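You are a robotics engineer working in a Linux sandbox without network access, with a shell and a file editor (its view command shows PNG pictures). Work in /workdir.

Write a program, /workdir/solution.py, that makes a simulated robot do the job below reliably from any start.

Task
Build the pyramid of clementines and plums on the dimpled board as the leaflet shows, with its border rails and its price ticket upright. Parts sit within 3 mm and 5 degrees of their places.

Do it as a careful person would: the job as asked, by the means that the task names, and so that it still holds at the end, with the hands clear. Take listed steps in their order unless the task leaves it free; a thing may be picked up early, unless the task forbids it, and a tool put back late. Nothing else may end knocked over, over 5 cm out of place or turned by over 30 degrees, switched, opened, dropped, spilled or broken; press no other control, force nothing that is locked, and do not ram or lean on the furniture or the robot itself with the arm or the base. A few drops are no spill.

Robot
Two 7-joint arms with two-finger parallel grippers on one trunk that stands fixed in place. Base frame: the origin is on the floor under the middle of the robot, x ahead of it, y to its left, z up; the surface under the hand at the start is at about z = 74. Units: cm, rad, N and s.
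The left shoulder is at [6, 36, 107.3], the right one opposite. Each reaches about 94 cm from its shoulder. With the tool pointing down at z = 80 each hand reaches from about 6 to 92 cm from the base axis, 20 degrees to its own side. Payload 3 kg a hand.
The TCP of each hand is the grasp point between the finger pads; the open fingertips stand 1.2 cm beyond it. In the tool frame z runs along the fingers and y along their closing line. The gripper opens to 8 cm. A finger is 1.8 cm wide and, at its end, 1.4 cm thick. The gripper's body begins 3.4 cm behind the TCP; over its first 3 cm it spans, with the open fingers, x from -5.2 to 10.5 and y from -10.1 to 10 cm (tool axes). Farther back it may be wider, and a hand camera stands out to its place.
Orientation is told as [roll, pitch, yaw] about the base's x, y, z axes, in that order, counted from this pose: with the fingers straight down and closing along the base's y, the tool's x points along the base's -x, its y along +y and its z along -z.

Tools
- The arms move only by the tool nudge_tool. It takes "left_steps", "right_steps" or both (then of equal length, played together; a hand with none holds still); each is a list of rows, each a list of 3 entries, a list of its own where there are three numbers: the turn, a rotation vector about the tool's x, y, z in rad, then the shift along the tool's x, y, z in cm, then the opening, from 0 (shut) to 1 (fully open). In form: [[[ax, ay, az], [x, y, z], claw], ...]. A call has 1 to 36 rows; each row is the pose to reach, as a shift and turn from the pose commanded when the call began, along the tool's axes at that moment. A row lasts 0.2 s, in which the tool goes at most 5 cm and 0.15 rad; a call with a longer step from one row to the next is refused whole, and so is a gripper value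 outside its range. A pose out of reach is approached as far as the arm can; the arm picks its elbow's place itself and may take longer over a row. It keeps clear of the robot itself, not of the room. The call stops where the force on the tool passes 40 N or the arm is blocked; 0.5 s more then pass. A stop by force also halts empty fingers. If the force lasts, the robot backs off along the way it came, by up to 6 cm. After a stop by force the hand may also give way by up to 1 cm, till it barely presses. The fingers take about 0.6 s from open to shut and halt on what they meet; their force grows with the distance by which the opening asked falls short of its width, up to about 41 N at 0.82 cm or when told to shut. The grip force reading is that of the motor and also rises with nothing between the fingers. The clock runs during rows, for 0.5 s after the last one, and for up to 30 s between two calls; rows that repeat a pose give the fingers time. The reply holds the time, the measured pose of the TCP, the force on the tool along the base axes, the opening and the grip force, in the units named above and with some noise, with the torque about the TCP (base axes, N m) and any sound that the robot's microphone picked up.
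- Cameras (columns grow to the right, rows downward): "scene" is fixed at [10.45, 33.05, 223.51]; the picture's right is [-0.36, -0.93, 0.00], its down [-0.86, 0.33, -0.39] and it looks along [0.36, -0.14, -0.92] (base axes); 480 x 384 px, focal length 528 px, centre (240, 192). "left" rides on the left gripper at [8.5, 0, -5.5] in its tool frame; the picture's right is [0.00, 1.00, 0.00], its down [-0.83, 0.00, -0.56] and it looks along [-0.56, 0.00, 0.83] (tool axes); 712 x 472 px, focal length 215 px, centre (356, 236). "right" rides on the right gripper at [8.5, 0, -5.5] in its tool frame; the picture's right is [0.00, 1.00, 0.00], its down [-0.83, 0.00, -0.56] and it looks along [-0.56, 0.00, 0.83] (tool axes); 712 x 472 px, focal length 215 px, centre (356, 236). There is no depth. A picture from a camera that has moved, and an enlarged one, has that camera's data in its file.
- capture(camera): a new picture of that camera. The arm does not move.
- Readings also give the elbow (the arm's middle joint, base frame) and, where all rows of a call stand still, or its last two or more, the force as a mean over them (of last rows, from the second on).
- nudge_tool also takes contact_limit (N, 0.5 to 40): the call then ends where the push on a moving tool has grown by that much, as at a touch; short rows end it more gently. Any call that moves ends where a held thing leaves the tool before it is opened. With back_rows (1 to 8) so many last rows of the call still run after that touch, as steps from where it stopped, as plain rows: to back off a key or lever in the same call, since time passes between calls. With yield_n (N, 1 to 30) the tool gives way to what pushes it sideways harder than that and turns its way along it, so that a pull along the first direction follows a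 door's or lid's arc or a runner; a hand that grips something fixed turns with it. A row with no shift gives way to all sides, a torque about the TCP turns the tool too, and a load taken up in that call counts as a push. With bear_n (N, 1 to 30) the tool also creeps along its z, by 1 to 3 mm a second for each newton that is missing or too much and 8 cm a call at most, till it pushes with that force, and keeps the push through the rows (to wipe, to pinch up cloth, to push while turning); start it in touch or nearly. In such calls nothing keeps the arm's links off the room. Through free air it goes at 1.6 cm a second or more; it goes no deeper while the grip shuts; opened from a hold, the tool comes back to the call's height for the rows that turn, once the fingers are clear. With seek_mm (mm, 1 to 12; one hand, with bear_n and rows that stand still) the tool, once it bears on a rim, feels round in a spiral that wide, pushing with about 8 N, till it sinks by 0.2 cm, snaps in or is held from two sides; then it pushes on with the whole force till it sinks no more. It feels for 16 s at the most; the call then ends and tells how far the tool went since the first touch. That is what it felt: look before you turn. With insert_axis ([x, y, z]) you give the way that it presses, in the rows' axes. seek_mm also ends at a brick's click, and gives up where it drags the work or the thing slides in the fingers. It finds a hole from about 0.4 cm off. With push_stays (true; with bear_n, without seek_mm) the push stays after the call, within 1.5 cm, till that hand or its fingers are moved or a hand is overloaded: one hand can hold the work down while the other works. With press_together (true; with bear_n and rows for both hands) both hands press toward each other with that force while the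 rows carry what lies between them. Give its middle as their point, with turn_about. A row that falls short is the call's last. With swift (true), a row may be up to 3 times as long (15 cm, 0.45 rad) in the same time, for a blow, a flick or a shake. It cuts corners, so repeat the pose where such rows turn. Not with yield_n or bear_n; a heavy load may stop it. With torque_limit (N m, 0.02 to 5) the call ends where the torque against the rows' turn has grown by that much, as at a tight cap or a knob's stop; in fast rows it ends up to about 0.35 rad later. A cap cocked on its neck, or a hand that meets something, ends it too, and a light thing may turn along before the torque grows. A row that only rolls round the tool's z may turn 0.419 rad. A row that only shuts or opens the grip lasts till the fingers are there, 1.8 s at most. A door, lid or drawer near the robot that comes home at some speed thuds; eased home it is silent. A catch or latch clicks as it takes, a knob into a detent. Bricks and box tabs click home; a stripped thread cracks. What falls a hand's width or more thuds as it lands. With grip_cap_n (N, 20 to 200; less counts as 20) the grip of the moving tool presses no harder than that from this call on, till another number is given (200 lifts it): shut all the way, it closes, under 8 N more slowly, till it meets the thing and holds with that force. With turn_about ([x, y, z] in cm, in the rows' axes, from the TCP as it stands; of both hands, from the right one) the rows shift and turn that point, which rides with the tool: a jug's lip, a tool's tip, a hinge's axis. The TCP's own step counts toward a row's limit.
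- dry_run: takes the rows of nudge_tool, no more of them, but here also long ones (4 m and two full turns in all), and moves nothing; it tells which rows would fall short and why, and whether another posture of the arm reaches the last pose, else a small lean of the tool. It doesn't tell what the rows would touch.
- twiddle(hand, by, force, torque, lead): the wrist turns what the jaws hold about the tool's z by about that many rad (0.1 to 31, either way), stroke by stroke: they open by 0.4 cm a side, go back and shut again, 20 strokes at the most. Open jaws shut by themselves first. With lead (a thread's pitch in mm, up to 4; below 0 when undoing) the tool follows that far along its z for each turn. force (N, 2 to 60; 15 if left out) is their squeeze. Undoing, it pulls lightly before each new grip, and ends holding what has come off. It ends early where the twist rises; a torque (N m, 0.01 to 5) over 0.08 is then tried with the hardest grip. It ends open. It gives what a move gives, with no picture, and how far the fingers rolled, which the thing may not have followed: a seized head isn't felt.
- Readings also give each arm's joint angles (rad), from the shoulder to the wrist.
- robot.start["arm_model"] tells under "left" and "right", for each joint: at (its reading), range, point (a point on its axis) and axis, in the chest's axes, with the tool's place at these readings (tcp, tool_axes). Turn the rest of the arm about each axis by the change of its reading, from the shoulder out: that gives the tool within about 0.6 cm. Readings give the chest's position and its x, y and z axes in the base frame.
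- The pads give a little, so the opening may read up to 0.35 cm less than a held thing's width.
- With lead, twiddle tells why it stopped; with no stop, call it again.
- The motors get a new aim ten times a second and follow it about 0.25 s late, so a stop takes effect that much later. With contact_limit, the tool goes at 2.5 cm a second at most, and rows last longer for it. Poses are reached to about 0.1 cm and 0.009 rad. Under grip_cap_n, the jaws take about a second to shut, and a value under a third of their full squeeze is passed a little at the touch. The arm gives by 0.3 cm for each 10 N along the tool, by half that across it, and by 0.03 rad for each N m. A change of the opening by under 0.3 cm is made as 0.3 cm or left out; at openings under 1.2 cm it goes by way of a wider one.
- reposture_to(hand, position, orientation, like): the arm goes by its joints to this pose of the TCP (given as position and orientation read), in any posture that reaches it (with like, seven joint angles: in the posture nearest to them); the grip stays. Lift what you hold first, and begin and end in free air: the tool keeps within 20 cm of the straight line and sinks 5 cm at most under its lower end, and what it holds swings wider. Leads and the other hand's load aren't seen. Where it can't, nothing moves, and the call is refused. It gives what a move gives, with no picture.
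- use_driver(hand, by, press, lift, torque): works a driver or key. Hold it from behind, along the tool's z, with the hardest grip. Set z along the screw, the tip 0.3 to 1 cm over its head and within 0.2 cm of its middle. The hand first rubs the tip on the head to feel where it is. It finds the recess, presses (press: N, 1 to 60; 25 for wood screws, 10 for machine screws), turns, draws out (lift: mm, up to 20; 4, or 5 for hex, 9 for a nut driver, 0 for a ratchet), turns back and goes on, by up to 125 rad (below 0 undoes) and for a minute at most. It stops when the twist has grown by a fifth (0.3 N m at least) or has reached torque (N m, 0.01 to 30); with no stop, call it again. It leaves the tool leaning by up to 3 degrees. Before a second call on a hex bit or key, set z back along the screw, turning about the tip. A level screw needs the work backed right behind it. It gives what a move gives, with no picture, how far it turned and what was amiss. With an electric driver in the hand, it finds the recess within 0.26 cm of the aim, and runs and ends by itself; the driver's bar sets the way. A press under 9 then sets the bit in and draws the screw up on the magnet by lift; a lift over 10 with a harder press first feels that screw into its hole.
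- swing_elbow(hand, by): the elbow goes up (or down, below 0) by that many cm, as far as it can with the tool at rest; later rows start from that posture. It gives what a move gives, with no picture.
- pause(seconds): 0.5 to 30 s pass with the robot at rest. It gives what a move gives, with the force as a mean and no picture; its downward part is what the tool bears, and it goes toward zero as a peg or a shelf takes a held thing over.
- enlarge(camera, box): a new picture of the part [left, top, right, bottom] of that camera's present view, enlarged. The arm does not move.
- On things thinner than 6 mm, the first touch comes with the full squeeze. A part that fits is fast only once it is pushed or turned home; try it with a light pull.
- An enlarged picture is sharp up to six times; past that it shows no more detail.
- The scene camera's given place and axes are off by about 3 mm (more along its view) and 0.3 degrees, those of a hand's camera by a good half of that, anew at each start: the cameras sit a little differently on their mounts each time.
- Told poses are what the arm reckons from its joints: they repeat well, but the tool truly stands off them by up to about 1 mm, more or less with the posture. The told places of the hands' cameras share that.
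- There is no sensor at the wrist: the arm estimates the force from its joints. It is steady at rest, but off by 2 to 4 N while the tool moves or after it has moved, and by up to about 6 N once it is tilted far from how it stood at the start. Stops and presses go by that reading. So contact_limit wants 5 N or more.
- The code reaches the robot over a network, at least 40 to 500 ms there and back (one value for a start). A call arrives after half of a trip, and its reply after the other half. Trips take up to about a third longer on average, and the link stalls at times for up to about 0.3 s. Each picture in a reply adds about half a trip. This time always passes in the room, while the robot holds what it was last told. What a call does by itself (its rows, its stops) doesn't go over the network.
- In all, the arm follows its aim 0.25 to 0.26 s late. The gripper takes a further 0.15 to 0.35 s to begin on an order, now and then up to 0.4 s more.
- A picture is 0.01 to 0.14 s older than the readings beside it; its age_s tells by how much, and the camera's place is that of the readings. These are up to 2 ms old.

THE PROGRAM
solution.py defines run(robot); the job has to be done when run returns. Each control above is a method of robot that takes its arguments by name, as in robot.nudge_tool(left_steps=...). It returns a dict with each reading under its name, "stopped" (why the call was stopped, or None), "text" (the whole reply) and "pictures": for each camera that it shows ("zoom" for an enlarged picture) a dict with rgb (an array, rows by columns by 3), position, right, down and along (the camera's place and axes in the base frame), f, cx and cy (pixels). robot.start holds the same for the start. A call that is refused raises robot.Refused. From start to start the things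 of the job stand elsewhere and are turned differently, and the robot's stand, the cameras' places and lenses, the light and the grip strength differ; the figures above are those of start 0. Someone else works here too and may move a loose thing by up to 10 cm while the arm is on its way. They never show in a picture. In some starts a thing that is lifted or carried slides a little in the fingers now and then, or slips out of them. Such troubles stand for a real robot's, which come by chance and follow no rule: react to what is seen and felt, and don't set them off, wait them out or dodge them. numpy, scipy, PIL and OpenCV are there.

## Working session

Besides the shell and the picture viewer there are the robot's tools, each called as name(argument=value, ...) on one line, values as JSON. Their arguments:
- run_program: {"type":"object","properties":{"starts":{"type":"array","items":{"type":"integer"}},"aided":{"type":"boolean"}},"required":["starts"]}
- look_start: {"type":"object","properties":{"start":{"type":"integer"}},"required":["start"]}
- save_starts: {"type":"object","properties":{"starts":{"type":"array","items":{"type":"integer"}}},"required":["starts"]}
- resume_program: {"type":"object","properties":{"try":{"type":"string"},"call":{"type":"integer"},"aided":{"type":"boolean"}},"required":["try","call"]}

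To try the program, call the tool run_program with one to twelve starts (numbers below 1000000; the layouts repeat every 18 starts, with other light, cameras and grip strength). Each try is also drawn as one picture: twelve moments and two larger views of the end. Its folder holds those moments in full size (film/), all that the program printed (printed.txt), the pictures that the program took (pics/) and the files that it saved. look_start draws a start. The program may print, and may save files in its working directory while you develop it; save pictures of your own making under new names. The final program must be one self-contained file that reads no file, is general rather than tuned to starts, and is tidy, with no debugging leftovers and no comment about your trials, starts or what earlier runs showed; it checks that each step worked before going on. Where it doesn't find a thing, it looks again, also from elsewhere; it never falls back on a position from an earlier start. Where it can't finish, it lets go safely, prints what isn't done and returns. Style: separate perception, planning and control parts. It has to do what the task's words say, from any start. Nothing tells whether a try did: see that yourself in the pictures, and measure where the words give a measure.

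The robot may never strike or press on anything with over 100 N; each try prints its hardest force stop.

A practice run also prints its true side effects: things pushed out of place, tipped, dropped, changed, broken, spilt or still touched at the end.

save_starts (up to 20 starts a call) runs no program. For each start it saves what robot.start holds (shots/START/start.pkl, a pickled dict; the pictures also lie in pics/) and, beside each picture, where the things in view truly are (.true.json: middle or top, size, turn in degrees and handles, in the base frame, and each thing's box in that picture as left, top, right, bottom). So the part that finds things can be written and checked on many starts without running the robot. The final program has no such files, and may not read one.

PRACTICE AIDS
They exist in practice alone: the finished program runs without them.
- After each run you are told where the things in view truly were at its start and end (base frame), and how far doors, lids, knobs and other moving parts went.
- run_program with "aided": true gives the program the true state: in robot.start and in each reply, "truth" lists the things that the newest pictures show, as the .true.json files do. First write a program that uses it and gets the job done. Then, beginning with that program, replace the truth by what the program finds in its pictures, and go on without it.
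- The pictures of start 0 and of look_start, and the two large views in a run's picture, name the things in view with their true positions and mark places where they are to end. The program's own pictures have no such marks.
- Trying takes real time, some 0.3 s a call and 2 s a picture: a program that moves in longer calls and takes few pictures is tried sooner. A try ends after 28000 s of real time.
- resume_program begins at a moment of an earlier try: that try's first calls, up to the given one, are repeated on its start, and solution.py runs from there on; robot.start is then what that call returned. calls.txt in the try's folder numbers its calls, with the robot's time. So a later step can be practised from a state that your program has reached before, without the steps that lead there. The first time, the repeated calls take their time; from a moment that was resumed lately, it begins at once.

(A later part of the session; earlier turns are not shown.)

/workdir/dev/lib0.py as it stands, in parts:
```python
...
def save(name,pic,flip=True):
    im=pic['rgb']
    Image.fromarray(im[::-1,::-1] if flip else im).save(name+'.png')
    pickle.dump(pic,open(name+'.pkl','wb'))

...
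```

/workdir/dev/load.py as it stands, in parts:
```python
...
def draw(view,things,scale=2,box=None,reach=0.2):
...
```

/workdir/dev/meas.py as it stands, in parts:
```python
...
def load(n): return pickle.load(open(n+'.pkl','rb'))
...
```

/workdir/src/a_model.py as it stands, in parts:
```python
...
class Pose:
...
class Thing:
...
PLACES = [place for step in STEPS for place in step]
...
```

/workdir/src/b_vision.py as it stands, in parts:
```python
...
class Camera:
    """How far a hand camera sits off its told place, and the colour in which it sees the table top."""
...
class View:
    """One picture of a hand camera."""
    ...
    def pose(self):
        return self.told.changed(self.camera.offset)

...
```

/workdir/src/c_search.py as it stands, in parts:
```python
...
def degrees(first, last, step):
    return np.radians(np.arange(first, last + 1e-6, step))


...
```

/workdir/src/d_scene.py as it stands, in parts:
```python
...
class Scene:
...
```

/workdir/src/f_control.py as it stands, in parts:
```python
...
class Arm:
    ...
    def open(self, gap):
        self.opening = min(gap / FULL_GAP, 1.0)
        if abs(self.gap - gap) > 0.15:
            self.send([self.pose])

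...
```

```bash
cd /workdir && cat src/f_control.py src/g_task.py dev/hooks.py dev/build.py dev/load.py dev/p1.py
```

```text
# ======================================================================================================
# Control: moving one arm
# ======================================================================================================

ROW_TIME, ROWS_PER_CALL = 0.2, 22
TRAVEL_SPEED, CREEP_SPEED = 9.0, 2.4
TOUCH_FORCE, GENTLE_GRIP, FIRM_GRIP = 8.0, 20, 200


class Arm:
    def __init__(self, robot, side):
        self.robot, self.side, self.name = robot, side, "left" if side > 0 else "right"
        self.camera, self.opening, self.load = Camera(), 1.0, None
        self.read(robot.start)

    def read(self, reply):
        axes = Rotation.from_euler("xyz", reply[self.name + "_orientation"]).as_matrix() @ FINGERS_DOWN
        self.pose = Pose(reply[self.name + "_position"], axes)
        self.gap, self.squeeze = reply[self.name + "_finger_gap"], reply[self.name + "_finger_force"]
        self.force = np.array(reply[self.name + "_contact_force"])

    @property
    def stance(self):
        return stance_of(self.side, self.pose)

    def near(self, stance, distance=0.5, angle=0.05):
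        off = self.stance - stance
        return norm(off[:3]) < distance and norm(off[3:]) < angle

    def send(self, poses, **options):
        """Plays rows to these poses and tells whether they ran to their end."""
        steps = [self.pose.inv() @ pose for pose in poses]
        rows = [[rotation_vector(step.R).tolist(), step.p.tolist(), self.opening] for step in steps]
        reply = self.robot.nudge_tool(**{self.name + "_steps": rows}, **options)
        self.read(reply)
        trace(self, reply, poses[-1])
        return not reply["stopped"]

    def move(self, stances, **options):
        """Goes through the stances in straight lines, slowing down at each, and tells whether it got there."""
        rows, here = [], self.stance
        for stance in stances:
            count = len(between(here, stance, TRAVEL_SPEED * ROW_TIME, 0.085)) + 1
            shares = np.arange(1, count + 1) / count
            rows += list(here + np.outer(shares ** 2 * (3 - 2 * shares), stance - here))
            here = stance
        for part in np.array_split(np.array(rows), -(-len(rows) // ROWS_PER_CALL)):
            if not self.send([stance_pose(row) for row in part], **options) or not self.near(part[-1], 1.5, 0.1):
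                return False
        return True

    def creep(self, stance, limit=TOUCH_FORCE):
        """Goes slowly to a stance close by, and stops at a touch.  Returns by how much it fell short."""
        rows = between(self.stance, stance, CREEP_SPEED * ROW_TIME, 0.03)[-36:]
        self.send([stance_pose(row) for row in rows], contact_limit=limit)
        return norm(self.pose.p - stance[:3])

    def open(self, gap):
        self.opening = min(gap / FULL_GAP, 1.0)
        if abs(self.gap - gap) > 0.15:
            self.send([self.pose])

    def shut(self, force):
        self.opening = 0.0
        self.send([self.pose] * 2, grip_cap_n=force)

    def holds(self, kind):
        return self.opening == 0 and -0.45 < self.gap - WIDTH[kind] < 0.35 and self.gap > 0.4 * WIDTH[kind]

    def look(self):
        view = View(self.robot.capture(camera=self.name)["pictures"][self.name], self.camera, self.gap)
        self.pose = view.tool
        return view


# ======================================================================================================
# The task
# ======================================================================================================

class Unable(Exception):
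    """The job cannot be carried on."""


class Job:
    def __init__(self, robot):
        self.arms = [Arm(robot, side) for side in (1, -1)]
        self.scene = Scene()

    # ---- getting about -------------------------------------------------------------------------------

    def travel(self, arm, stance):
        """Goes to a stance by a free route, once the other arm is out of the way."""
        for other in self.arms:
            if other is not arm and other.side * (other.pose.p[1] - arm.pose.p[1]) > -99 and not other.near(self.rest(other), 3, 9):
                self.go(other, self.rest(other))
        return self.go(arm, stance)

    def go(self, arm, stance):
        load = [solid.placed(arm.load.hold) for solid in SOLIDS[arm.load.kind]] if arm.load else []
        route = self.scene.space().route(arm.side, arm.stance, stance, arm.gap, load)
        if route is None:
            note("no route", arm.stance, stance)
        return route is not None and arm.move(route)

    def rest(self, arm):
        return np.array([36.0, 42.0 * arm.side, 108.0, 0, 0, 0])

    def view_from(self, arm, stance):
        self.travel(arm, np.array(stance, float))
        return arm.look()

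    # ---- looking round -------------------------------------------------------------------------------

    def survey(self):
        scene, views = self.scene, []
        for x, y, z in ((38, 28, 112), (32, 36, 118), (36, 22, 122)):
            for arm in self.arms:
                arm.move([np.array([x, y * arm.side, z, 0, 0, 0.0])])
                views.append(arm.look())
            if scene.find_setting(views):
                break
        else:
            raise Unable("the table and the leaflet were not found")
        views += self.overview()
        if not scene.find_board(views):
            raise Unable("the board was not found")
        for arm in self.arms:
            views += self.calibrate(arm)
        scene.refine_setting(views)
        scene.discover(views[:4])
        note("survey", [(t.kind[:5], t.pose.p.round(1).tolist()) for t in scene.things], [scene.missing(k) for k in PARTS])

    def overview(self):
        """A view of each half of the table."""
        table, views = self.scene.table.pose, []
        for arm in self.arms:
            x, y, _ = table.out((-6, 34 * arm.side, 0))
            stance = np.array([x, y, TABLE_Z + 33, 0, -0.25, 0])
            self.go(arm, stance)
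            views.append(arm.look())
        return views

    def calibrate(self, arm):
        x, y, _ = self.scene.board.pose.p
        views = [self.view_from(arm, (x - 2, y + 3 * arm.side, TABLE_Z + 17, arm.side * yaw, 0, 0))
                 for yaw in np.radians((45, -30, -105))]
        calibrate(arm.camera, self.scene.board, views, self.scene.things)
        note("calibrated", arm.camera.offset[:3], np.degrees(arm.camera.offset[3:]), self.scene.board.pose.p)
        return views

    # ---- handling a part -----------------------------------------------------------------------------

    def choose(self, kind, target):
        """The loose part of a kind that is easiest to bring to the target, and the arm for it."""
        options = []
        for thing in sorted(self.scene.loose(kind), key=lambda thing: norm(thing.pose.p - target.p)):
            for arm in sorted(self.arms, key=lambda arm: -arm.side * (thing.pose.p[1] + target.p[1] / 2)):
                move = plan_take(self.scene.space(thing), arm.side, thing, target, arm.stance)
                if move:
                    options.append((move.cost, thing, arm, move))
                    break
            if options and options[-1][0] < 1.2:
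                break
        return min(options, key=lambda option: option[0])[1:] if options else None

    def take(self, arm, thing, target, move):
        scene = self.scene
        for _ in range(3):
            note(" take", thing.kind, show(move))
            arm.open(move.gap)
            if not self.travel(arm, drawn_back(move.stance, APPROACH)):
                return False
            scene.track_loose(arm.look(), thing)
            move = thing in scene.things and plan_take(scene.space(thing), arm.side, thing, target, arm.stance, move)
            if not move:
                return False
            if arm.near(drawn_back(move.stance, APPROACH), 1.0):
                break
        else:
            return False
        arm.open(move.gap)
        arm.move([drawn_back(move.stance, APPROACH - 0.5)])
        if arm.creep(move.stance) < 0.35:
            arm.shut(GENTLE_GRIP if thing.kind in FRUITS else FIRM_GRIP)
        note("  gripped", arm.gap, arm.squeeze, arm.pose.p - move.stance[:3])
        if not arm.holds(thing.kind):
            arm.open(move.gap)
            arm.move([drawn_back(arm.stance, APPROACH)])
            return False
        arm.load, thing.hold = thing, move.hold.shifted(-Y * move.hold.p[1])
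        arm.move([moved(arm.stance, Z * LIFT)])
        return self.still_holds(arm)

    def still_holds(self, arm):
        if arm.load and not arm.holds(arm.load.kind):
            self.scene.forget(arm.load)
            arm.load = None
        return bool(arm.load)

    def put(self, arm, place):
        scene, thing, seen = self.scene, arm.load, False
        for _ in range(8):
            move = plan_put(scene.space(), arm.side, thing.kind, thing.hold, scene.board.pose @ place.pose, arm.stance)
            if not move:
                raise Unable("there is no room to put the %s in its place" % thing.kind)
            above = moved(move.stance, Z * APPROACH)
            if not (seen and arm.near(above, *((1.0, 0.05) if thing.kind in FRUITS else (0.25, 0.01)))):
                note(" put", place.pose.p, show(move))
                self.travel(arm, above)
                if not self.still_holds(arm):
                    return False
                view = arm.look()
                thing.pose = view.tool @ thing.hold
                seen = scene.track_board(view) & scene.track_held(thing, view)
                continue
            arm.move([moved(above, -0.4 * Z)])
            short = arm.creep(move.stance)
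            note("  lowered", arm.pose.p - move.stance[:3], arm.force)
            if not self.still_holds(arm):
                return False
            if short < 0.4:
                break
            arm.move([moved(arm.stance, Z * (APPROACH - short))])
            seen = False
        else:
            raise Unable("the %s does not go into its place" % thing.kind)
        thing.pose, thing.hold, thing.place, arm.load = scene.board.pose @ place.pose, None, place, None
        if thing.kind in RAILS and len(scene.placed()) == 1:
            self.drag(arm)
        arm.open(move.gap)
        arm.move([drawn_back(arm.stance, APPROACH)])
        view = arm.look()
        scene.track_board(view)
        if not scene.sits(place, [view]):
            scene.forget(thing)
            return False
        return True

    def drag(self, arm):
        short = arm.creep(moved(arm.stance, -2.0 * X), 20)
        note("drag", short, arm.force)
        for thing in [self.scene.board] + self.scene.placed():
            thing.pose = thing.pose.shifted(-(2.0 - short) * X)

    def next_place(self):
        for step in STEPS:
            places = self.scene.empty(step)
            if places:
                return min(places, key=lambda place: (round(abs(norm(place.pose.p[:2]) - 5.7)), self.scene.board.pose.out(place.pose.p)[0]))
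        return None

    def build(self):
        for _ in range(30):
            checkpoint(self)
            place = self.next_place()
            if not place:
                return
            target = self.scene.board.pose @ place.pose
            choice = self.choose(place.kind, target)
            if not choice:
                raise Unable("no %s can be taken" % place.kind)
            thing, arm, move = choice
            if self.take(arm, thing, target, move):
                self.put(arm, place)


def run(robot):
    job = Job(robot)
    try:
        if not restore(job):
            job.survey()
        job.build()
    except Unable as reason:
        print("Not done:", reason)
    for arm in job.arms:
        job.go(arm, job.rest(arm))


# ---- development hooks ----
import pickle as _pk, os as _os
np.set_printoptions(precision=2, suppress=True, linewidth=250)
_S = {"t": 0.0, "n": 0}
RESTORE = None
def note(*a):
    print("[%d %.0f]" % (_S["n"], _S["t"]), *[round(float(x), 2) if isinstance(x, (float, np.floating)) else x for x in a])
def show(m):
    return "%s yaw %d lean %s gap %.1f hold %s cost %.2f" % (m.stance[:3], np.degrees(m.stance[3]), np.degrees(m.stance[4:]).round(), m.gap, m.hold.p, m.cost)
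def trace(arm, reply, goal):
    _S["t"] = reply["t"]
    extra = [l for l in reply["text"].split("\n") if any(w in l for w in ("reach", "ound", "stop", "heard"))]
    if reply["stopped"] or extra:
        note("   !", arm.name, reply["stopped"], [e[:160] for e in extra], "off", arm.pose.p - goal.p, "F", arm.force, "gap", arm.gap)
def checkpoint(job):
    T = job.scene.things
    d = dict(table=(job.scene.table.pose.p, job.scene.table.pose.R), cams=[(a.camera.offset, a.camera.balance) for a in job.arms],
             things=[(t.kind, t.pose.p, t.pose.R, PLACES.index(t.place) if t.place else None) for t in T], n=_S["n"], t=_S["t"])
    _pk.dump(d, open("state_%03d.pkl" % _S["n"], "wb"))
    note("== placed", len(job.scene.placed()))
def restore(job):
    if not RESTORE:
        return False
    d = _pk.loads(RESTORE); s = job.scene
    _S["n"] = d["n"]
    s.table = Thing("table", Pose(*d["table"])); s.things = []
    for k, p, R, pl in d["things"]:
        t = Thing(k, Pose(p, R)); t.place = None if pl is None else PLACES[pl]; s.things.append(t)
    s.leaflet = [t for t in s.things if t.kind == "leaflet"][0]; s.board = [t for t in s.things if t.kind == "board"][0]
    for a, (o, b) in zip(job.arms, d["cams"]):
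        a.camera.offset, a.camera.balance = o, b
        a.opening = a.gap / 8
    return True
class _Counted:
    def __init__(s, r): s.r = r; s.start = r.start; s.Refused = r.Refused
    def __getattr__(s, k):
        f = getattr(s.r, k)
        def g(**kw):
            _S["n"] += 1
            return f(**kw)
        return g
_run = run
def run(robot):
    _run(_Counted(robot))
import glob,sys
src=''.join(open(f).read() for f in sorted(glob.glob('/workdir/src/*.py')))+open('/workdir/dev/hooks.py').read()
for a in sys.argv[1:]:
    src+= '\nRESTORE=%r\n'%open(a,'rb').read() if a.endswith('.pkl') else '\n'+open(a).read()
compile(src,'s','exec'); open('/workdir/solution.py','w').write(src)
import pickle,glob,numpy as np
np.set_printoptions(precision=2,suppress=True,linewidth=200)
src=''.join(open(f).read() for f in sorted(glob.glob('/workdir/src/*.py')))
def note(*a): print(*a)
exec(compile(src,'solution','exec'),globals())
from PIL import Image
def survey(i):
    D=pickle.load(open(glob.glob(f'/workdir/runs/*_start{i}/survey.pkl')[0],'rb'))
    cams={'L':Camera(),'R':Camera()}
    V={k:View(D[k],cams[k[0]],8.0) for k in D}
    for k in V: V[k].rgb=D[k]['rgb']
    T={(t['name'],tuple(t['centre'])):t for k in D for t in D[k]['truth']}
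    import json
    for c in ['scene','left','right']:
        for t in json.load(open(f'/workdir/shots/{i}/pics/000_{c}.true.json'))['things']: T[(t['name'],tuple(t['centre']))]=t
    return V,cams,list(T.values())
def draw(view,things,scale=2,box=None,reach=0.2):
    im=cv2.resize(view.rgb,None,fx=scale,fy=scale,interpolation=cv2.INTER_CUBIC)
    for t in things:
        s=Sighting(t,view,things,reach)
        if not s.count: continue
        px=view.project(s.points);m=s.misses(Pose(),view.pose)
        for p,w,e in zip(px,s.weights,m):
            c=(0,255,0) if w>.5 and abs(e)<.9 else (255,0,0)
            q=np.round((p+.5)*scale-.5).astype(int); im[q[1]:q[1]+1+(scale>1),q[0]:q[0]+1+(scale>1)]=c
    return im[::-1,::-1]
import sys,time; sys.path.insert(0,'dev')
from load import *
np.set_printoptions(precision=1)
def layout(i):
    L=[Thing(k,Pose(p,R)) for k,p,R in pickle.load(open(f'view/layout{i}.pkl','rb'))]
    return L[-1],L[:-1]
def fmt(m): return 'NONE' if m is None else '%s yaw %d lean %s gap %.1f cost %.2f'%(m.stance[:3],np.degrees(m.stance[3]),np.degrees(m.stance[4:]).round(),m.gap,m.cost)
if __name__=='__main__':
  for arg in sys.argv[1:]:
    i,_,drag=arg.partition(':'); table,O=layout(int(i)); board=O[1]; board.pose=board.pose.shifted(-X*float(drag or 0))
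    print('== start',i,'board',board.pose.p,round(np.degrees(board.pose.yaw)),'foot',O[0].pose.p)
    now={1:np.array([38,30,105,0,0,0.]),-1:np.array([38,-30,105,0,0,0.])}
    for step in STEPS:
        for place in sorted(step,key=lambda p:(abs(norm(p.pose.p[:2])-5.7),board.pose.out(p.pose.p)[0])):
            t0=time.time()
            th=min([o for o in O if o.kind==place.kind and not o.place],key=lambda o:norm(o.pose.p-board.pose.p))
            side=1 if th.pose.p[1]>board.pose.p[1]+10 else -1
            sp=Space(table,[o for o in O if o is not th]); tgt=board.pose@place.pose
            tk=plan_take(sp,side,th,tgt,now[side]); t1=time.time()
            pt=tk and plan_put(sp,side,th.kind,tk.hold,tgt,tk.stance); t2=time.time()
            r1=r2=None
            if pt:
                r1=Space(table,O).route(side,now[side],drawn_back(tk.stance,APPROACH),tk.gap)
                r2=sp.route(side,moved(tk.stance,Z*LIFT),moved(pt.stance,Z*APPROACH),WIDTH[th.kind],[s.placed(tk.hold) for s in SOLIDS[th.kind]])
                now[side]=drawn_back(pt.stance,APPROACH)
            print(th.kind[:5],fmt(tk),'|',place.pose.p[:2],fmt(pt)[16:],'drop %.1f'%((stance_pose(pt.stance)@pt.hold).p[2]-tgt.p[2]) if pt else '',[None if r is None else len(r) for r in (r1,r2)],'t %.1f %.1f %.1f'%(t1-t0,t2-t1,time.time()-t2))
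            th.pose=tgt; th.place=place
```

```bash
cd /workdir && ls runs/009_start2 && ls runs/009_start2/pics | wc -l && tail -n 60 runs/009_start2/printed.txt | cut -c1-220; nproc; free -g
```

```text
calls.txt
film
film.png
pics
printed.txt
solution.py
state_024.pkl
state_045.pkl
state_061.pkl
state_075.pkl
state_092.pkl
state_108.pkl
state_122.pkl
state_137.pkl
state_151.pkl
state_169.pkl
state_184.pkl
state_200.pkl
state_216.pkl
state_232.pkl
state_242.pkl
state_250.pkl
state_257.pkl
state_264.pkl
state_271.pkl
state_277.pkl
state_284.pkl
146
[232 438]  take plum [65.71 -9.52 77.43] yaw 0 lean [12.  0.] gap 7.2 hold [0.  0.  0.5] cost 0.64
[238 455]   loose plum 0.96 True [-0.37 -0.33  0.11]
[238 455]   loose plum 0.47 True [ 0.14  0.17 -0.05]
[241 461]   gripped 4.56 16.7 [-0.04 -0.04 -0.1 ]
[242 462] lost plum [65.45 -9.85 77.05]
[242 462] == placed 13
[242 462]  take plum [ 74.03 -16.3   77.01] yaw 45 lean [8. 8.] gap 7.2 hold [0.  0.  0.5] cost 0.82
[245 468]   loose plum 0.81 True [ 0.23  0.09 -0.17]
[248 473]   gripped 4.52 16.9 [ 0.06  0.04 -0.05]
[250 476] == placed 13
[250 476]  take plum [ 74.25 -16.22  76.84] yaw 45 lean [8. 8.] gap 7.2 hold [0.  0.  0.5] cost 0.93
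[252 477]   loose plum 0.92 True [ 0.12 -0.02 -0.05]
[255 483]   gripped 4.52 17.4 [-0.08 -0.02 -0.01]
[257 486] == placed 13
[257 486]  take plum [ 74.3  -16.3   76.75] yaw 45 lean [17. 17.] gap 7.2 hold [0.  0.  0.5] cost 1.13
[259 487]   loose plum 0.98 True [ 0.02  0.04 -0.  ]
[262 493]   gripped 4.52 16.7 [ 0.04 -0.    0.04]
[264 496] == placed 13
[264 496]  take plum [ 74.32 -16.27  76.75] yaw 45 lean [17. 17.] gap 7.2 hold [0.  0.  0.5] cost 0.90
[266 497]   loose plum 0.98 True [ 0.09 -0.1  -0.01]
[269 503]   gripped 4.52 17.2 [ 0.05 -0.02  0.04]
[271 506] == placed 13
[271 506]  take plum [ 74.4  -16.37  76.74] yaw 45 lean [17. 17.] gap 7.2 hold [0.  0.  0.5] cost 0.91
[273 507]   loose plum 0.98 True [ 0.07 -0.09 -0.01]
[276 512]   gripped 4.56 17.4 [-0.02 -0.02 -0.07]
[277 514] lost plum [ 74.62 -16.32  76.27]
[277 514] == placed 13
[277 514]  take plum [ 74.08 -25.45  76.84] yaw 29 lean [0. 0.] gap 7.2 hold [0.  0.  0.5] cost 0.26
[280 518]   loose plum 1.0 True [-0.01  0.14 -0.06]
[283 523]   gripped 4.56 16.8 [-0.03  0.02  0.05]
[284 524] lost plum [ 74.07 -25.31  76.27]
[284 524] == placed 13
[284 524]  take plum [ 66.4  -43.59  76.96] yaw -75 lean [0. 0.] gap 7.2 hold [0.  0.  0.5] cost 0.51
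[288 533]   loose plum 0.96 True [-0.02 -0.12 -0.08]
[291 538]   gripped 4.6 18.0 [-0.02  0.05  0.03]
[292 540]  put [ 2.8 -2.8  7.4] [49.8   4.95 82.14] yaw -1 lean [0. 0.] gap 5.8 hold [0.  0.  0.5] cost 0.45
[295 547]   board 0.02 539 [-0.06 -0.23  0.  ] 0.85
[295 547]   held 0.94 30 [-0.08 -0.02  0.08] [-0. -0. -0.]
[295 547]  put [ 2.8 -2.8  7.4] [49.73  4.98 82.22] yaw -1 lean [0. 0.] gap 5.8 hold [-0.08 -0.02  0.58] cost 0.10
[297 548]   board 0.03 540 [-0.02 -0.21  0.  ] 0.49
[297 548]   held 0.94 30 [ 0.   -0.01 -0.  ] [-0. -0. -0.]
[297 548]  put [ 2.8 -2.8  7.4] [49.73  4.99 82.22] yaw -1 lean [0. 0.] gap 5.8 hold [-0.08 -0.04  0.57] cost 0.10
[299 550]   board 0.03 532 [-0.09 -0.22  0.  ] 1.21
[299 550]   held 0.93 30 [ 0.01 -0.01 -0.  ] [-0. -0. -0.]
[299 550]  put [ 2.8 -2.8  7.4] [49.74  4.99 82.21] yaw -1 lean [0. 0.] gap 5.8 hold [-0.07 -0.04  0.57] cost 0.10
[301 551]   board 0.03 533 [-0.04 -0.21  0.  ] 0.86
[301 551]   held 0.99 30 [-0.02  0.01  0.02] [-0. -0. -0.]
[301 551]  put [ 2.8 -2.8  7.4] [49.71  4.98 82.23] yaw -1 lean [0. 0.] gap 5.8 hold [-0.09 -0.03  0.59] cost 0.10
[303 553]   board 0.03 538 [-0.04 -0.22  0.  ] 0.72
[303 553]   held 0.97 30 [ 0.01 -0.   -0.01] [-0. -0.  0.]
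[303 553]  put [ 2.8 -2.8  7.4] [49.72  4.98 82.23] yaw -1 lean [0. 0.] gap 5.8 hold [-0.08 -0.03  0.58] cost 0.10
[305 554]   board 0.03 535 [-0.08 -0.21  0.  ] 0.86
[305 554]   held 0.97 30 [-0.05  0.01  0.03] [-0. -0.  0.]
[305 554]  put [ 2.8 -2.8  7.4] [49.67  4.98 82.26] yaw -1 lean [0. 0.] gap 5.8 hold [-0.13 -0.02  0.62] cost 0.10
[307 556]   board 0.03 537 [-0.05 -0.22  0.  ] 0.93
[307 556]   held 0.9 30 [-0.08  0.    0.06] [-0.  0.  0.]
[307 556]  put [ 2.8 -2.8  7.4] [49.6   4.98 82.32] yaw -1 lean [0. 0.] gap 5.8 hold [-0.21 -0.02  0.67] cost 0.10
[309 557]   board 0.02 531 [-0.05 -0.22  0.  ] 0.74
[309 557]   held 0.65 30 [-0.38  0.05  0.27] [ 0. -0. -0.]
Not done: the plum does not go into its place
2
               total        used        free      shared  buff/cache   available
Mem:               3           0           3           0           0           3
Swap:              0           0           0
```

```bash
cd /workdir && ls runs/009_start2/pics | tail -n 40 | tr '\n' ' '; echo; head -n 130 runs/009_start2/printed.txt | cut -c1-200; tail -n 30 runs/009_start2/calls.txt
```

```text
253_left.json 253_left.png 258_left.json 258_left.png 265_left.json 265_left.png 271_left.json 271_left.png 277_right.json 277_right.png 285_right.json 285_right.png 292_right.json 292_right.png 300_right.json 300_right.png 307_right.json 307_right.png 314_right.json 314_right.png 322_right.json 322_right.png 330_right.json 330_right.png 338_right.json 338_right.png 340_right.json 340_right.png 342_right.json 342_right.png 344_right.json 344_right.png 346_right.json 346_right.png 348_right.json 348_right.png 350_right.json 350_right.png 352_right.json 352_right.png 
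[15 32] calibrated [-0.05 -0.03  0.11] [ 0.06 -0.02  0.01] [54.5   7.93 74.  ]
[24 55] calibrated [-0.22 -0.13  0.07] [-0.    0.01  0.04] [54.67  8.05 74.  ]
[24 55] survey [('leafl', [69.2, 11.1, 74.0]), ('board', [54.7, 8.1, 74.0]), ('cleme', [62.1, 43.3, 77.3]), ('cleme', [55.5, 36.4, 77.2]), ('cleme', [55.9, 64.3, 76.0]), ('cleme', [55.3, 49.9, 77.0]),
[24 55] == placed 0
[24 55]  take green rail [ 53.16 -36.44  76.45] yaw 8 lean [24.  3.] gap 4.0 hold [6.02 0.   0.  ] cost 4.88
[28 69]   loose green rail 0.98 True [-0.21  0.01 -0.  ]
[31 75]   gripped 2.01 30.2 [-0.    0.04 -0.04]
[32 76]  put [ 0.  -9.4  2.2] [45.44 13.83 78.65] yaw 88 lean [ 1. 24.] gap 2.8 hold [6.02 0.   0.  ] cost 1.65
[35 84]   board 1.0 124 [-0.    0.06  0.01] 0.08
[35 84]   held 0.57 48 [ 0.04 -0.02  0.05] [ 0.   -0.38 -0.19]
[35 84]  put [ 0.  -9.4  2.2] [45.45 13.79 78.57] yaw 88 lean [ 1. 24.] gap 2.8 hold [ 5.97 -0.02 -0.03] cost 2.02
[37 86]   board 1.0 114 [ 0.01  0.01 -0.  ] 0.03
[37 86]   held 0.38 49 [ 0.11 -0.01  0.  ] [0.   0.03 0.08]
[37 86]  put [ 0.  -9.4  2.2] [45.46 13.78 78.57] yaw 88 lean [ 1. 24.] gap 2.8 hold [ 5.97 -0.02 -0.03] cost 2.02
[39 87]   board 1.0 115 [ 0.   -0.01  0.01] 0.01
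[39 87]   held 0.41 48 [ 0.11 -0.   -0.  ] [0.   0.05 0.09]
[41 91]   lowered [-0.    0.03  0.01] [ 2.1 -1.4 -0.9]
[42 92] drag 0.03 [ 3.3 -1.9 -0.6]
[45 95]   board 1.0 386 [-0.    0.09 -0.03] 0.53
[45 95]   sits green rail 1.0 1 [-0.03 -0.   -0.06] [ 0.08 -0.13 -0.05]
[45 95] == placed 1
[45 95]  take green rail [ 38.92 -16.13  76.45] yaw 91 lean [-0.  0.] gap 2.7 hold [0.   0.   2.45] cost 20.07
[47 100]   loose green rail 0.98 True [-0.01  0.12 -0.  ]
[50 105]   gripped 1.94 30.2 [-0.05 -0.03 -0.02]
[51 107]  put [0.  9.4 2.2] [62.25  7.87 78.63] yaw 88 lean [ 0. -0.] gap 2.8 hold [0.   0.   2.45] cost 15.13
[54 113]   board 0.97 293 [0.04 0.02 0.03] 0.01
[54 113]   held 0.98 82 [ 0.06 -0.02 -0.09] [0.01 0.74 0.07]
[54 113]  put [0.  9.4 2.2] [62.26  7.74 78.75] yaw 88 lean [0. 1.] gap 2.8 hold [-0.06 -0.02  2.54] cost 13.08
[56 115]   board 0.97 294 [ 0.02 -0.03 -0.02] -0.01
[56 115]   held 0.93 82 [-0.01 -0.   -0.02] [ 0.   -0.01 -0.04]
[58 118]   lowered [-0.03  0.02 -0.01] [-0.1  1.2  0.9]
[61 121]   board 0.93 452 [-0.01  0.07  0.  ] 0.05
[61 121]   sits green rail 0.96 1 [ 0.06  0.01 -0.02] [ 0.09 -0.45  0.02]
[61 121] == placed 2
[61 121]  take white rail [ 43.31 -14.03  76.45] yaw 86 lean [0. 0.] gap 4.0 hold [1.8  0.   2.45] cost 0.50
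[64 128]   loose white rail 0.97 True [ 0.07  0.12 -0.  ]
[67 133]   gripped 1.94 30.0 [-0.    0.03 -0.03]
[68 134]  put [9.4 0.  2.2] [54.56 -1.44 78.64] yaw 0 lean [ 0. -0.] gap 2.8 hold [1.8  0.   2.45] cost 0.38
[70 139]   board 0.98 265 [-0.03 -0.09 -0.01] 0.04
[70 139]   held 0.98 56 [-0.   -0.02  0.07] [ 0.    0.02 -0.01]
[72 143]   lowered [ 0.01 -0.01  0.05] [-0.5  0.6  3.7]
[75 146]   board 0.97 445 [-0.   -0.01  0.02] -0.03
[75 146]   sits white rail 0.99 1 [-0.03 -0.01  0.08] [-0.01 -0.26 -0.02]
[75 146] == placed 3
[75 146]  take white rail [ 50.75 -20.27  76.45] yaw 83 lean [0. 0.] gap 4.0 hold [1.8  0.   2.45] cost 0.48
[78 152]   loose white rail 0.97 True [ 0.24  0.03 -0.  ]
[81 158]   gripped 1.94 29.9 [-0.05  0.01 -0.04]
[82 159]  put [-9.4  0.   2.2] [54.78 17.38 78.65] yaw 0 lean [ 0. -0.] gap 2.8 hold [1.8  0.   2.45] cost 0.38
[85 166]   board 0.99 283 [0.02 0.09 0.03] -0.08
[85 166]   held 0.97 56 [-0.   -0.03  0.06] [ 0.   -0.37  0.17]
[85 166]  put [-9.4  0.   2.2] [54.9  17.38 78.61] yaw -1 lean [-0.  0.] gap 2.8 hold [ 1.8  -0.03  2.39] cost 0.00
[87 167]   board 1.0 276 [-0.    0.    0.01] -0.0
[87 167]   held 0.97 57 [-0.   -0.    0.01] [ 0.   -0.05 -0.  ]
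[89 171]   lowered [0.01 0.02 0.03] [ 1.  -0.4  1. ]
[92 174]   board 0.99 444 [-0.01  0.03 -0.06] -0.03
[92 174]   sits white rail 1.0 1 [-0.05 -0.01  0.06] [-0.02 -0.11 -0.  ]
[92 174] == placed 4
[92 174]  take clementine [39.96 28.02 76.96] yaw 0 lean [0. 0.] gap 7.2 hold [0.  0.  0.5] cost 0.00
[97 188]   loose clementine 1.0 True [ 0.04  0.01 -0.08]
[100 194]   gripped 4.64 16.2 [ 0.   -0.01 -0.03]
[101 195]  put [ 0.   -5.6   4.35] [47.35  8.11 78.93] yaw -1 lean [0. 0.] gap 5.8 hold [0.  0.  0.5] cost 0.10
[103 199]   board 0.99 374 [ 0.13 -0.23  0.02] -0.27
[103 199]   held 1.0 27 [-0.12 -0.01  0.01] [0. 0. 0.]
[105 203]   lowered [-0.    0.03  0.05] [-0.5 -0.2  1.3]
[108 206]   board 0.97 456 [-0.    0.02  0.  ] 0.05
[108 206]   sits clementine 1.0 0.86 [-0.01  0.03 -0.07] [ 0. -0. -0.]
[108 206] == placed 5
[108 206]  take clementine [55.63 29.61 77.74] yaw -45 lean [0. 0.] gap 7.2 hold [0.  0.  0.5] cost 0.29
[111 212]   loose clementine 1.0 True [ 0.07 -0.06 -0.13]
[114 217]   gripped 4.64 16.3 [ 0.01 -0.07 -0.01]
[115 219]  put [5.6  0.   4.35] [52.61  2.28 78.95] yaw -76 lean [0. 0.] gap 5.8 hold [0.  0.  0.5] cost 0.37
[117 223]   board 0.95 359 [-0.02 -0.03  0.02] -0.01
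[117 223]   held 0.9 31 [ 0.01  0.01 -0.02] [0. 0. 0.]
[119 227]   lowered [0.01 0.   0.  ] [ 0.7 -0.3 -0.7]
[122 230]   board 0.97 427 [-0.01  0.01  0.02] 0.03
[122 230]   sits clementine 1.0 0.86 [ 0.04  0.03 -0.06] [-0.  0. -0.]
[122 230] == placed 6
[122 230]  take clementine [55.52 36.4  77.64] yaw -45 lean [0. 0.] gap 7.2 hold [0.  0.  0.5] cost 0.27
[126 237]   loose clementine 1.0 True [ 0.03 -0.05 -0.04]
[129 243]   gripped 4.64 15.9 [-0.01  0.   -0.11]
[130 244]  put [-5.6   0.    4.35] [52.85 13.51 78.99] yaw -76 lean [0. 0.] gap 5.8 hold [0.  0.  0.5] cost 0.37
[132 248]   board 0.95 455 [ 0.01  0.03 -0.02] -0.06
[132 248]   held 0.84 28 [-0.07 -0.06 -0.1 ] [ 0. -0.  0.]
[134 252]   lowered [ 0.01 -0.02 -0.03] [ 0.  -0.4  1.7]
[137 255]   board 0.95 553 [ 0.01 -0.02 -0.01] 0.02
[137 255]   sits clementine 0.97 0.9 [ 0.02 -0.05  0.01] [-0.  0. -0.]
[137 255] == placed 7
[137 255]  take clementine [48.84 36.26 77.61] yaw -75 lean [0. 0.] gap 7.2 hold [0.  0.  0.5] cost 0.00
[140 260]   loose clementine 1.0 True [-0.03 -0.07 -0.03]
[143 266]   gripped 4.67 15.5 [-0.06  0.01 -0.06]
[144 267]  put [0.   5.6  4.35] [58.33  7.75 78.96] yaw -16 lean [0. 0.] gap 5.8 hold [0.  0.  0.5] cost 0.42
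[146 272]   board 1.0 389 [ 0.01  0.   -0.02] 0.04
[146 272]   held 0.76 29 [-0.02 -0.01 -0.01] [ 0. -0.  0.]
[148 276]   lowered [ 0.04  0.01 -0.04] [-0.8  0.3  0. ]
[151 279]   board 0.99 426 [ 0.01  0.01 -0.  ] 0.06
[151 279]   sits clementine 1.0 0.87 [-0.03 -0.06  0.03] [ 0. -0. -0.]
[151 279] == placed 8
[151 279]  take clementine [62.25 43.31 77.56] yaw -14 lean [0. 0.] gap 7.2 hold [0.  0.  0.5] cost 0.00
[155 286]   loose clementine 1.0 True [-0.11 -0.05 -0.02]
[155 286]   loose clementine 0.42 True [-0.19 -0.28 -0.03]
[158 292]   gripped 4.64 15.6 [ 0.01  0.02 -0.07]
[159 294]  put [ 5.6  -5.6   4.35] [47.12  2.49 79.82] yaw -46 lean [-12. -11.] gap 5.8 hold [0.  0.  0.5] cost 1.82
[162 301]   board 0.99 377 [-0.07  0.02  0.02] -0.04
[162 301]   held 0.78 27 [-0.16 -0.    0.02] [-0.  0. -0.]
[162 301]  put [ 5.6  -5.6   4.35] [46.92  2.58 80.78] yaw -46 lean [0. 0.] gap 5.8 hold [-0.16 -0.    0.52] cost 2.13
[164 304]   board 1.0 510 [ 0.05 -0.03 -0.01] -0.03
[164 304]   held 0.68 30 [ 0.06  0.04 -0.03] [-0.  0.  0.]
[166 308]   lowered [ 0.01  0.02 -0.04] [-0.8  0.2  0.6]
[169 310]   board 0.98 580 [ 0.   -0.   -0.01] -0.02
[169 310]   sits clementine 1.0 0.88 [ 0.07 -0.03 -0.03] [-0.  0.  0.]
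[169 310] == placed 9
[169 310]  take clementine [55.17 49.9  77.64] yaw -45 lean [0. 0.] gap 7.2 hold [0.  0.  0.5] cost 0.00
[173 319]   loose clementine 1.0 True [ 0.02 -0.02 -0.01]
[173 319]   loose clementine 0.44 True [ 0.07  0.25 -0.06]
[176 325]   gripped 4.64 16.9 [ 0.08  0.07 -0.09]
[177 326]  put [-5.6  -5.6   4.35] [47.26 13.62 80.74] yaw -46 lean [0. 0.] gap 5.8 hold [0.  0.  0.5] cost 1.90
[179 332]   board 0.96 451 [-0.    0.01  0.01] 0.0
[179 332]   held 0.56 28 [-0.03  0.03 -0.06] [-0.  0. -0.]
[181 336]   lowered [0.   0.   0.05] [-1.2  0.2  0.1]
[184 338]   board 0.92 613 [ 0.01 -0.02  0.02] -0.02
[184 338]   sits clementine 0.97 0.9 [-0.04  0.01 -0.08] [-0.  0.  0.]
[184 338] == placed 10
[184 338]  take clementine [39.5  52.96 76.74] yaw -45 lean [0. 0.] gap 7.2 hold [0.  0.  0.5] cost 0.00
[188 347]   loose clementine 1.0 True [ 0.07 -0.05  0.08]
[191 353]   gripped 4.64 15.9 [-0.03  0.    0.01]
[192 354]  put [5.6  5.6  4.35] [58.18  2.16 80.77] yaw -46 lean [0. 0.] gap 5.8 hold [0.  0.  0.5] cost 1.90
[195 363]   board 0.96 404 [ 0.01  0.01 -0.01] 0.08
[195 363]   held 0.92 29 [-0.02 -0.02 -0.03] [-0.  0. -0.]
[197 367]   lowered [-0.03 -0.03 -0.1 ] [-0.7 -0.2  1.4]
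[200 370]   board 0.96 457 [-0.01 -0.01  0.01] 0.04
283 523.2 s nudge_tool
284 524.5 s nudge_tool
285 525.7 s nudge_tool
286 529.4 s nudge_tool
287 532.8 s nudge_tool
288 532.9 s capture
289 534.1 s nudge_tool
290 536.5 s nudge_tool
291 538.5 s nudge_tool
292 539.7 s nudge_tool
293 543.4 s nudge_tool
294 547.0 s nudge_tool
295 547.2 s capture
296 548.5 s nudge_tool
297 548.6 s capture
298 549.9 s nudge_tool
299 550.0 s capture
300 551.3 s nudge_tool
301 551.4 s capture
302 552.8 s nudge_tool
303 552.9 s capture
304 554.2 s nudge_tool
305 554.4 s capture
306 555.6 s nudge_tool
307 555.8 s capture
308 557.1 s nudge_tool
309 557.2 s capture
310 558.5 s nudge_tool
311 562.3 s nudge_tool
312 565.9 s nudge_tool
```

View /workdir/runs/009_start2/pics/338_right.png

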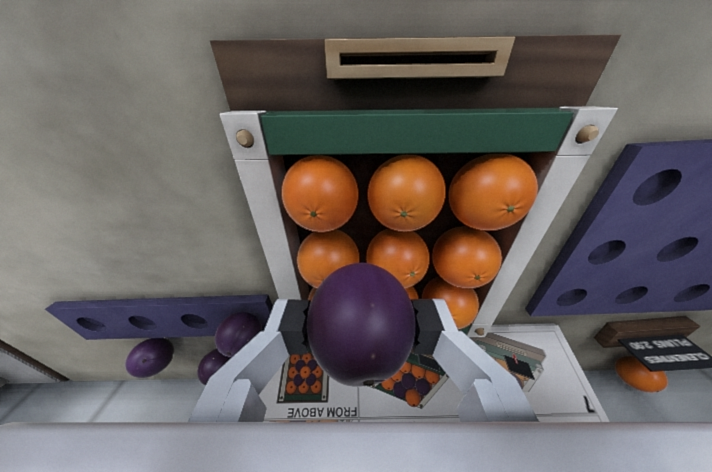

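```bash
cd /workdir && ls runs/009_start2/pics/*.png | xargs -n1 basename | tr '\n' ' '; cat runs/009_start2/pics/338_right.json
```

```text
000_left.png 000_right.png 000_scene.png 002_left.png 005_right.png 007_left.png 010_right.png 014_left.png 016_left.png 019_left.png 026_right.png 028_right.png 031_right.png 037_right.png 046_right.png 049_right.png 051_right.png 058_right.png 061_right.png 070_right.png 072_right.png 078_right.png 082_right.png 089_right.png 094_right.png 098_right.png 107_right.png 109_right.png 114_right.png 121_left.png 128_left.png 133_left.png 137_left.png 144_left.png 149_left.png 154_left.png 160_left.png 166_left.png 169_left.png 176_left.png 181_left.png 186_left.png 194_left.png 196_left.png 201_left.png 206_left.png 212_left.png 218_left.png 222_left.png 230_left.png 235_left.png 240_left.png 248_left.png 253_left.png 258_left.png 265_left.png 271_left.png 277_right.png 285_right.png 292_right.png 300_right.png 307_right.png 314_right.png 322_right.png 330_right.png 338_right.png 340_right.png 342_right.png 344_right.png 346_right.png 348_right.png 350_right.png 352_right.png {"position": [41.36, 5.17, 92.04], "right": [0.0297, 0.9995, 0.0025], "down": [0.8241, -0.0259, 0.5658], "along": [0.5656, -0.0148, -0.8245], "f": 214.6, "cx": 356.0, "cy": 236.0, "age_s": 0.034}
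```

```bash
cd /workdir && cat >> dev/load.py <<'EOF'
import json
def pic(path,cam,gap=8.0):
    d=json.load(open(path+'.json')); d['rgb']=np.array(Image.open(path+'.png').convert('RGB'))
    v=View(d,cam,gap); v.rgb=d['rgb']; return v
def state(path):
    d=pickle.load(open(path,'rb')); s=Scene(); s.table=Thing("table",Pose(*d["table"]))
    for k,p,R,pl in d["things"]:
        t=Thing(k,Pose(p,R)); t.place=None if pl is None else PLACES[pl]; s.things.append(t)
    s.leaflet=[t for t in s.things if t.kind=="leaflet"][0]; s.board=[t for t in s.things if t.kind=="board"][0]
    cams={}
    for n,(o,b) in zip(('left','right'),d['cams']):
        cams[n]=Camera(); cams[n].offset,cams[n].balance=o,b
    return s,cams
EOF
cat > dev/t3.py <<'EOF'
import sys; sys.path.insert(0,'dev')
from load import *
s,c=state('runs/009_start2/state_284.pkl')
print(s.board.pose.p, np.degrees(s.board.pose.yaw))
v=pic('runs/009_start2/pics/338_right',c['right'],4.6)
Image.fromarray(draw(v,s.things)).save('view/o.png')
EOF
python3 dev/t3.py; cat runs/009_start2/printed.txt | sed -n 130,165p | cut -c1-200
```

```text
[52.67  7.61 74.11] -91.61446940281566
[200 370]   board 0.96 457 [-0.01 -0.01  0.01] 0.04
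[200 370]   sits clementine 1.0 0.79 [-0.03  0.03 -0.03] [-0. -0.  0.]
[200 370] == placed 11
[200 370]  take clementine [73.83 60.53 77.17] yaw -45 lean [0. 0.] gap 7.2 hold [0.  0.  0.5] cost 0.00
[204 382]   loose clementine 0.91 True [ 0.31  0.09 -0.23]
[207 388]   gripped 4.64 15.6 [ 0.03 -0.02 -0.01]
[208 389]  put [-5.6   5.6   4.35] [58.34 13.26 79.84] yaw -46 lean [12. 11.] gap 5.8 hold [0.  0.  0.5] cost 1.79
[211 399]   board 0.92 413 [-0.06 -0.01  0.03] -0.14
[211 399]   held 0.88 30 [-0.07  0.01  0.11] [0. 0. 0.]
[213 403]   lowered [ 0.01  0.01 -0.03] [-0.9  0.1  2. ]
[216 406]   board 0.89 478 [-0.07  0.01  0.03] 0.01
[216 406]   sits clementine 1.0 0.87 [ 0.05 -0.15  0.09] [-0. -0.  0.]
[216 406] == placed 12
[216 406]  take clementine [56.28 64.27 76.75] yaw 59 lean [0. 0.] gap 7.2 hold [0.  0.  0.5] cost 0.43
[220 416]   loose clementine 1.0 True [-0.43 -0.09  0.12]
[223 422]   gripped 4.71 16.3 [ 0.06 -0.04  0.04]
[224 423]  put [0.   0.   4.35] [52.72  8.01 79.03] yaw 43 lean [0. 0.] gap 5.8 hold [0.  0.  0.5] cost 0.43
[227 432]   board 0.41 499 [ 0.4  -0.04  0.03] -0.24
[227 432]   held 0.95 31 [-0.16 -0.    0.07] [ 0. -0.  0.]
[229 436]   lowered [-0.04 -0.06 -0.01] [-1.6 -0.1  0.3]
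[232 438]   board 0.07 607 [ 0.08 -0.14  0.03] 0.41
[232 438]   sits clementine 0.5 0.91 [-0.02 -0.14  0.21] [ 0. -0. -0.]
[232 438] == placed 13
[232 438]  take plum [65.71 -9.52 77.43] yaw 0 lean [12.  0.] gap 7.2 hold [0.  0.  0.5] cost 0.64
[238 455]   loose plum 0.96 True [-0.37 -0.33  0.11]
[238 455]   loose plum 0.47 True [ 0.14  0.17 -0.05]
[241 461]   gripped 4.56 16.7 [-0.04 -0.04 -0.1 ]
[242 462] lost plum [65.45 -9.85 77.05]
[242 462] == placed 13
[242 462]  take plum [ 74.03 -16.3   77.01] yaw 45 lean [8. 8.] gap 7.2 hold [0.  0.  0.5] cost 0.82
[245 468]   loose plum 0.81 True [ 0.23  0.09 -0.17]
[248 473]   gripped 4.52 16.9 [ 0.06  0.04 -0.05]
[250 476] == placed 13
[250 476]  take plum [ 74.25 -16.22  76.84] yaw 45 lean [8. 8.] gap 7.2 hold [0.  0.  0.5] cost 0.93
[252 477]   loose plum 0.92 True [ 0.12 -0.02 -0.05]
[255 483]   gripped 4.52 17.4 [-0.08 -0.02 -0.01]
```

View /workdir/view/o.png

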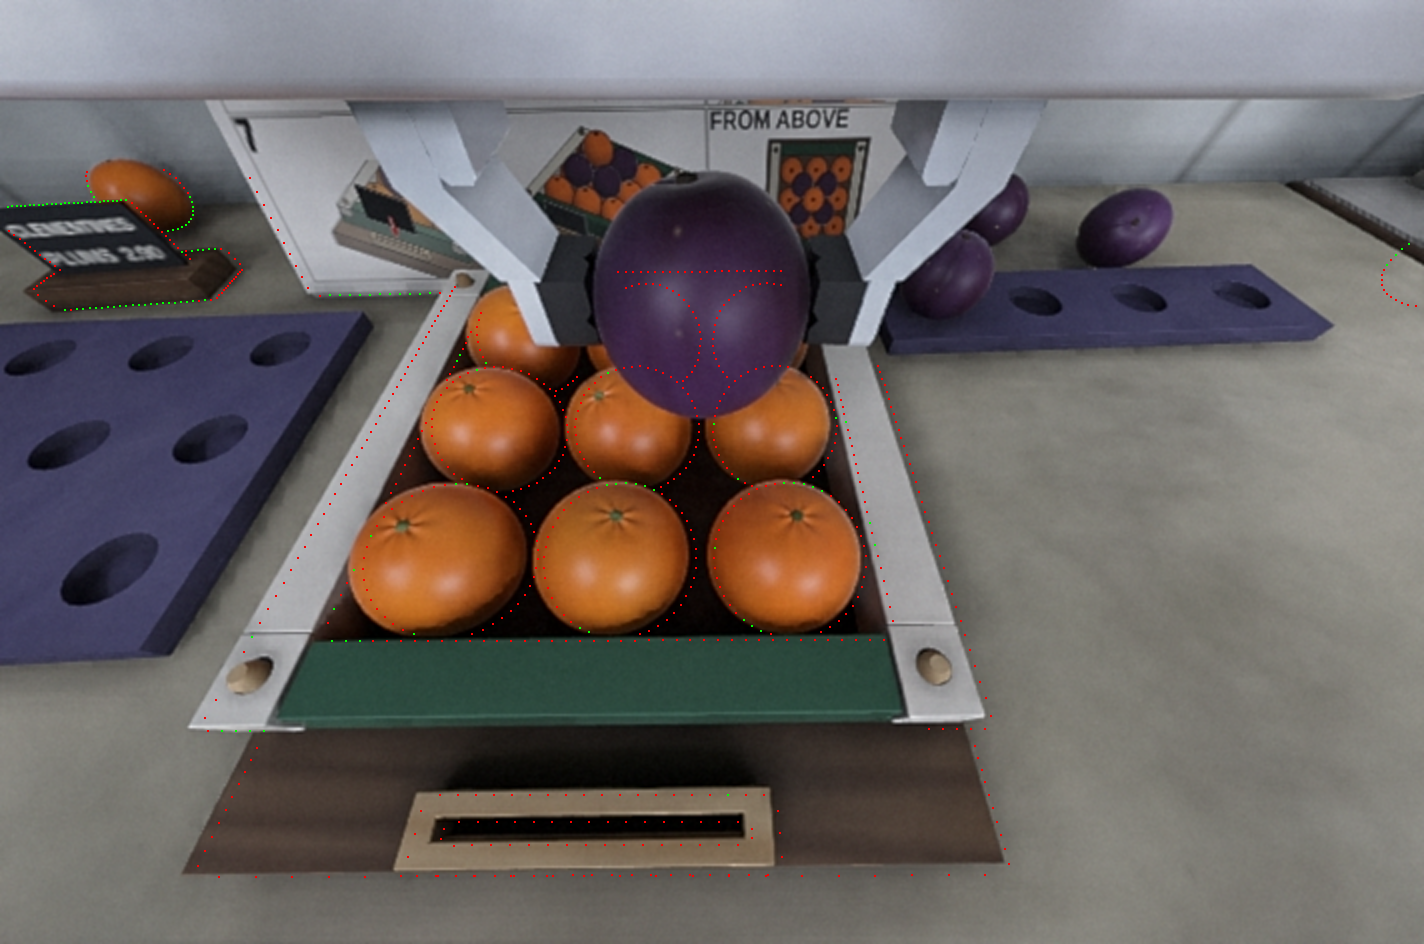

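```bash
cd /workdir && cat > dev/l1.py <<'EOF'
import json,numpy as np
for i in range(18):
    T={}
    for c in ['scene','left','right']:
        for t in json.load(open(f'shots/{i}/pics/000_{c}.true.json'))['things']: T[(t['name'],tuple(t['centre']))]=t
    T=list(T.values())
    if i==0:
        for t in T: print({k:v for k,v in t.items() if k!='box'})
    def f(w): return [(t['centre'][:2],t.get('turn_deg',t.get('turn'))) for t in T if w in t['name']]
    print(i,'board',f('board'),'leaf',f('leaflet'),'ticket',f('ticket'))
EOF
python3 dev/l1.py | cut -c1-230
```

```text
{'name': 'dimpled display board', 'centre': [62.3, 8.2, 76.7], 'size': [22.4, 25.0, 5.5], 'yaw': -93.0, 'tilt': 0, 'foot_top_z': [74.0, 79.5]}
{'name': 'green border rail', 'centre': [51.6, -25.6, 75.4], 'size': [21.2, 2.0, 2.8], 'yaw': -84.0, 'tilt': 0, 'foot_top_z': [74.0, 76.8]}
{'name': 'green border rail', 'centre': [57.9, -22.1, 75.4], 'size': [21.2, 2.0, 2.8], 'yaw': -88.0, 'tilt': 0, 'foot_top_z': [74.0, 76.8]}
{'name': 'white border rail', 'centre': [62.3, -21.3, 75.4], 'size': [21.2, 2.0, 2.8], 'yaw': -89.0, 'tilt': 0, 'foot_top_z': [74.0, 76.8]}
{'name': 'white border rail', 'centre': [66.4, -21.7, 75.4], 'size': [21.2, 2.0, 2.8], 'yaw': -90.0, 'tilt': 0, 'foot_top_z': [74.0, 76.8]}
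{'name': 'clementine', 'centre': [57.0, 46.3, 77.1], 'size': [5.0, 5.0, 5.0], 'yaw': -161.0, 'tilt': 1, 'foot_top_z': [74.6, 79.7]}
{'name': 'clementine', 'centre': [57.0, 39.5, 77.1], 'size': [5.0, 5.0, 5.0], 'yaw': -160.0, 'tilt': 1, 'foot_top_z': [74.6, 79.7]}
{'name': 'clementine', 'centre': [48.3, 40.0, 76.4], 'size': [5.0, 5.0, 5.0], 'yaw': 46.0, 'tilt': 24, 'foot_top_z': [72.7, 80.2]}
{'name': 'clementine', 'centre': [48.5, 27.6, 76.4], 'size': [5.0, 5.0, 5.0], 'yaw': -134.0, 'tilt': 13, 'foot_top_z': [73.1, 79.7]}
{'name': 'clementine', 'centre': [63.7, 46.2, 77.1], 'size': [5.0, 5.0, 5.0], 'yaw': -71.0, 'tilt': 1, 'foot_top_z': [74.6, 79.7]}
{'name': 'clementine', 'centre': [48.9, 48.1, 76.4], 'size': [5.0, 5.0, 5.0], 'yaw': 1.0, 'tilt': 13, 'foot_top_z': [73.1, 79.7]}
{'name': 'clementine', 'centre': [63.7, 32.6, 77.1], 'size': [5.0, 5.0, 5.0], 'yaw': 57.0, 'tilt': 2, 'foot_top_z': [74.5, 79.7]}
{'name': 'clementine', 'centre': [63.8, 25.8, 77.1], 'size': [5.0, 5.0, 5.0], 'yaw': -74.0, 'tilt': 1, 'foot_top_z': [74.5, 79.7]}
{'name': 'clementine', 'centre': [71.9, 56.8, 76.4], 'size': [5.0, 5.0, 5.0], 'yaw': -7.0, 'tilt': 13, 'foot_top_z': [73.1, 79.7]}
{'name': 'clementine', 'centre': [89.5, 33.2, 76.4], 'size': [5.0, 5.0, 5.0], 'yaw': 53.0, 'tilt': 13, 'foot_top_z': [73.1, 79.7]}
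{'name': 'plum', 'centre': [85.9, -21.3, 76.4], 'size': [5.0, 5.0, 5.0], 'yaw': -134.0, 'tilt': 13, 'foot_top_z': [73.1, 79.7]}
0 board [([62.3, 8.2], None)] leaf [] ticket []
1 board [([60.8, 14.2], None)] leaf [] ticket []
2 board [([53.3, 8.1], None)] leaf [] ticket []
3 board [([62.0, 5.3], None)] leaf [] ticket []
4 board [([61.7, 8.1], None)] leaf [] ticket []
5 board [([69.5, -8.2], None)] leaf [] ticket []
6 board [([52.1, 9.5], None)] leaf [] ticket []
7 board [([47.0, -2.5], None)] leaf [] ticket []
8 board [([56.6, -5.2], None)] leaf [] ticket []
9 board [([53.6, 8.0], None)] leaf [] ticket []
10 board [([53.1, 8.0], None)] leaf [] ticket []
11 board [([54.4, 2.1], None)] leaf [] ticket []
12 board [([51.6, 10.5], None)] leaf [] ticket []
13 board [([50.3, 12.2], None)] leaf [] ticket []
14 board [([48.2, 8.6], None)] leaf [] ticket []
15 board [([47.4, 9.4], None)] leaf [] ticket []
16 board [([59.5, 1.0], None)] leaf [] ticket []
17 board [([39.1, 0.8], None)] leaf [] ticket []
```

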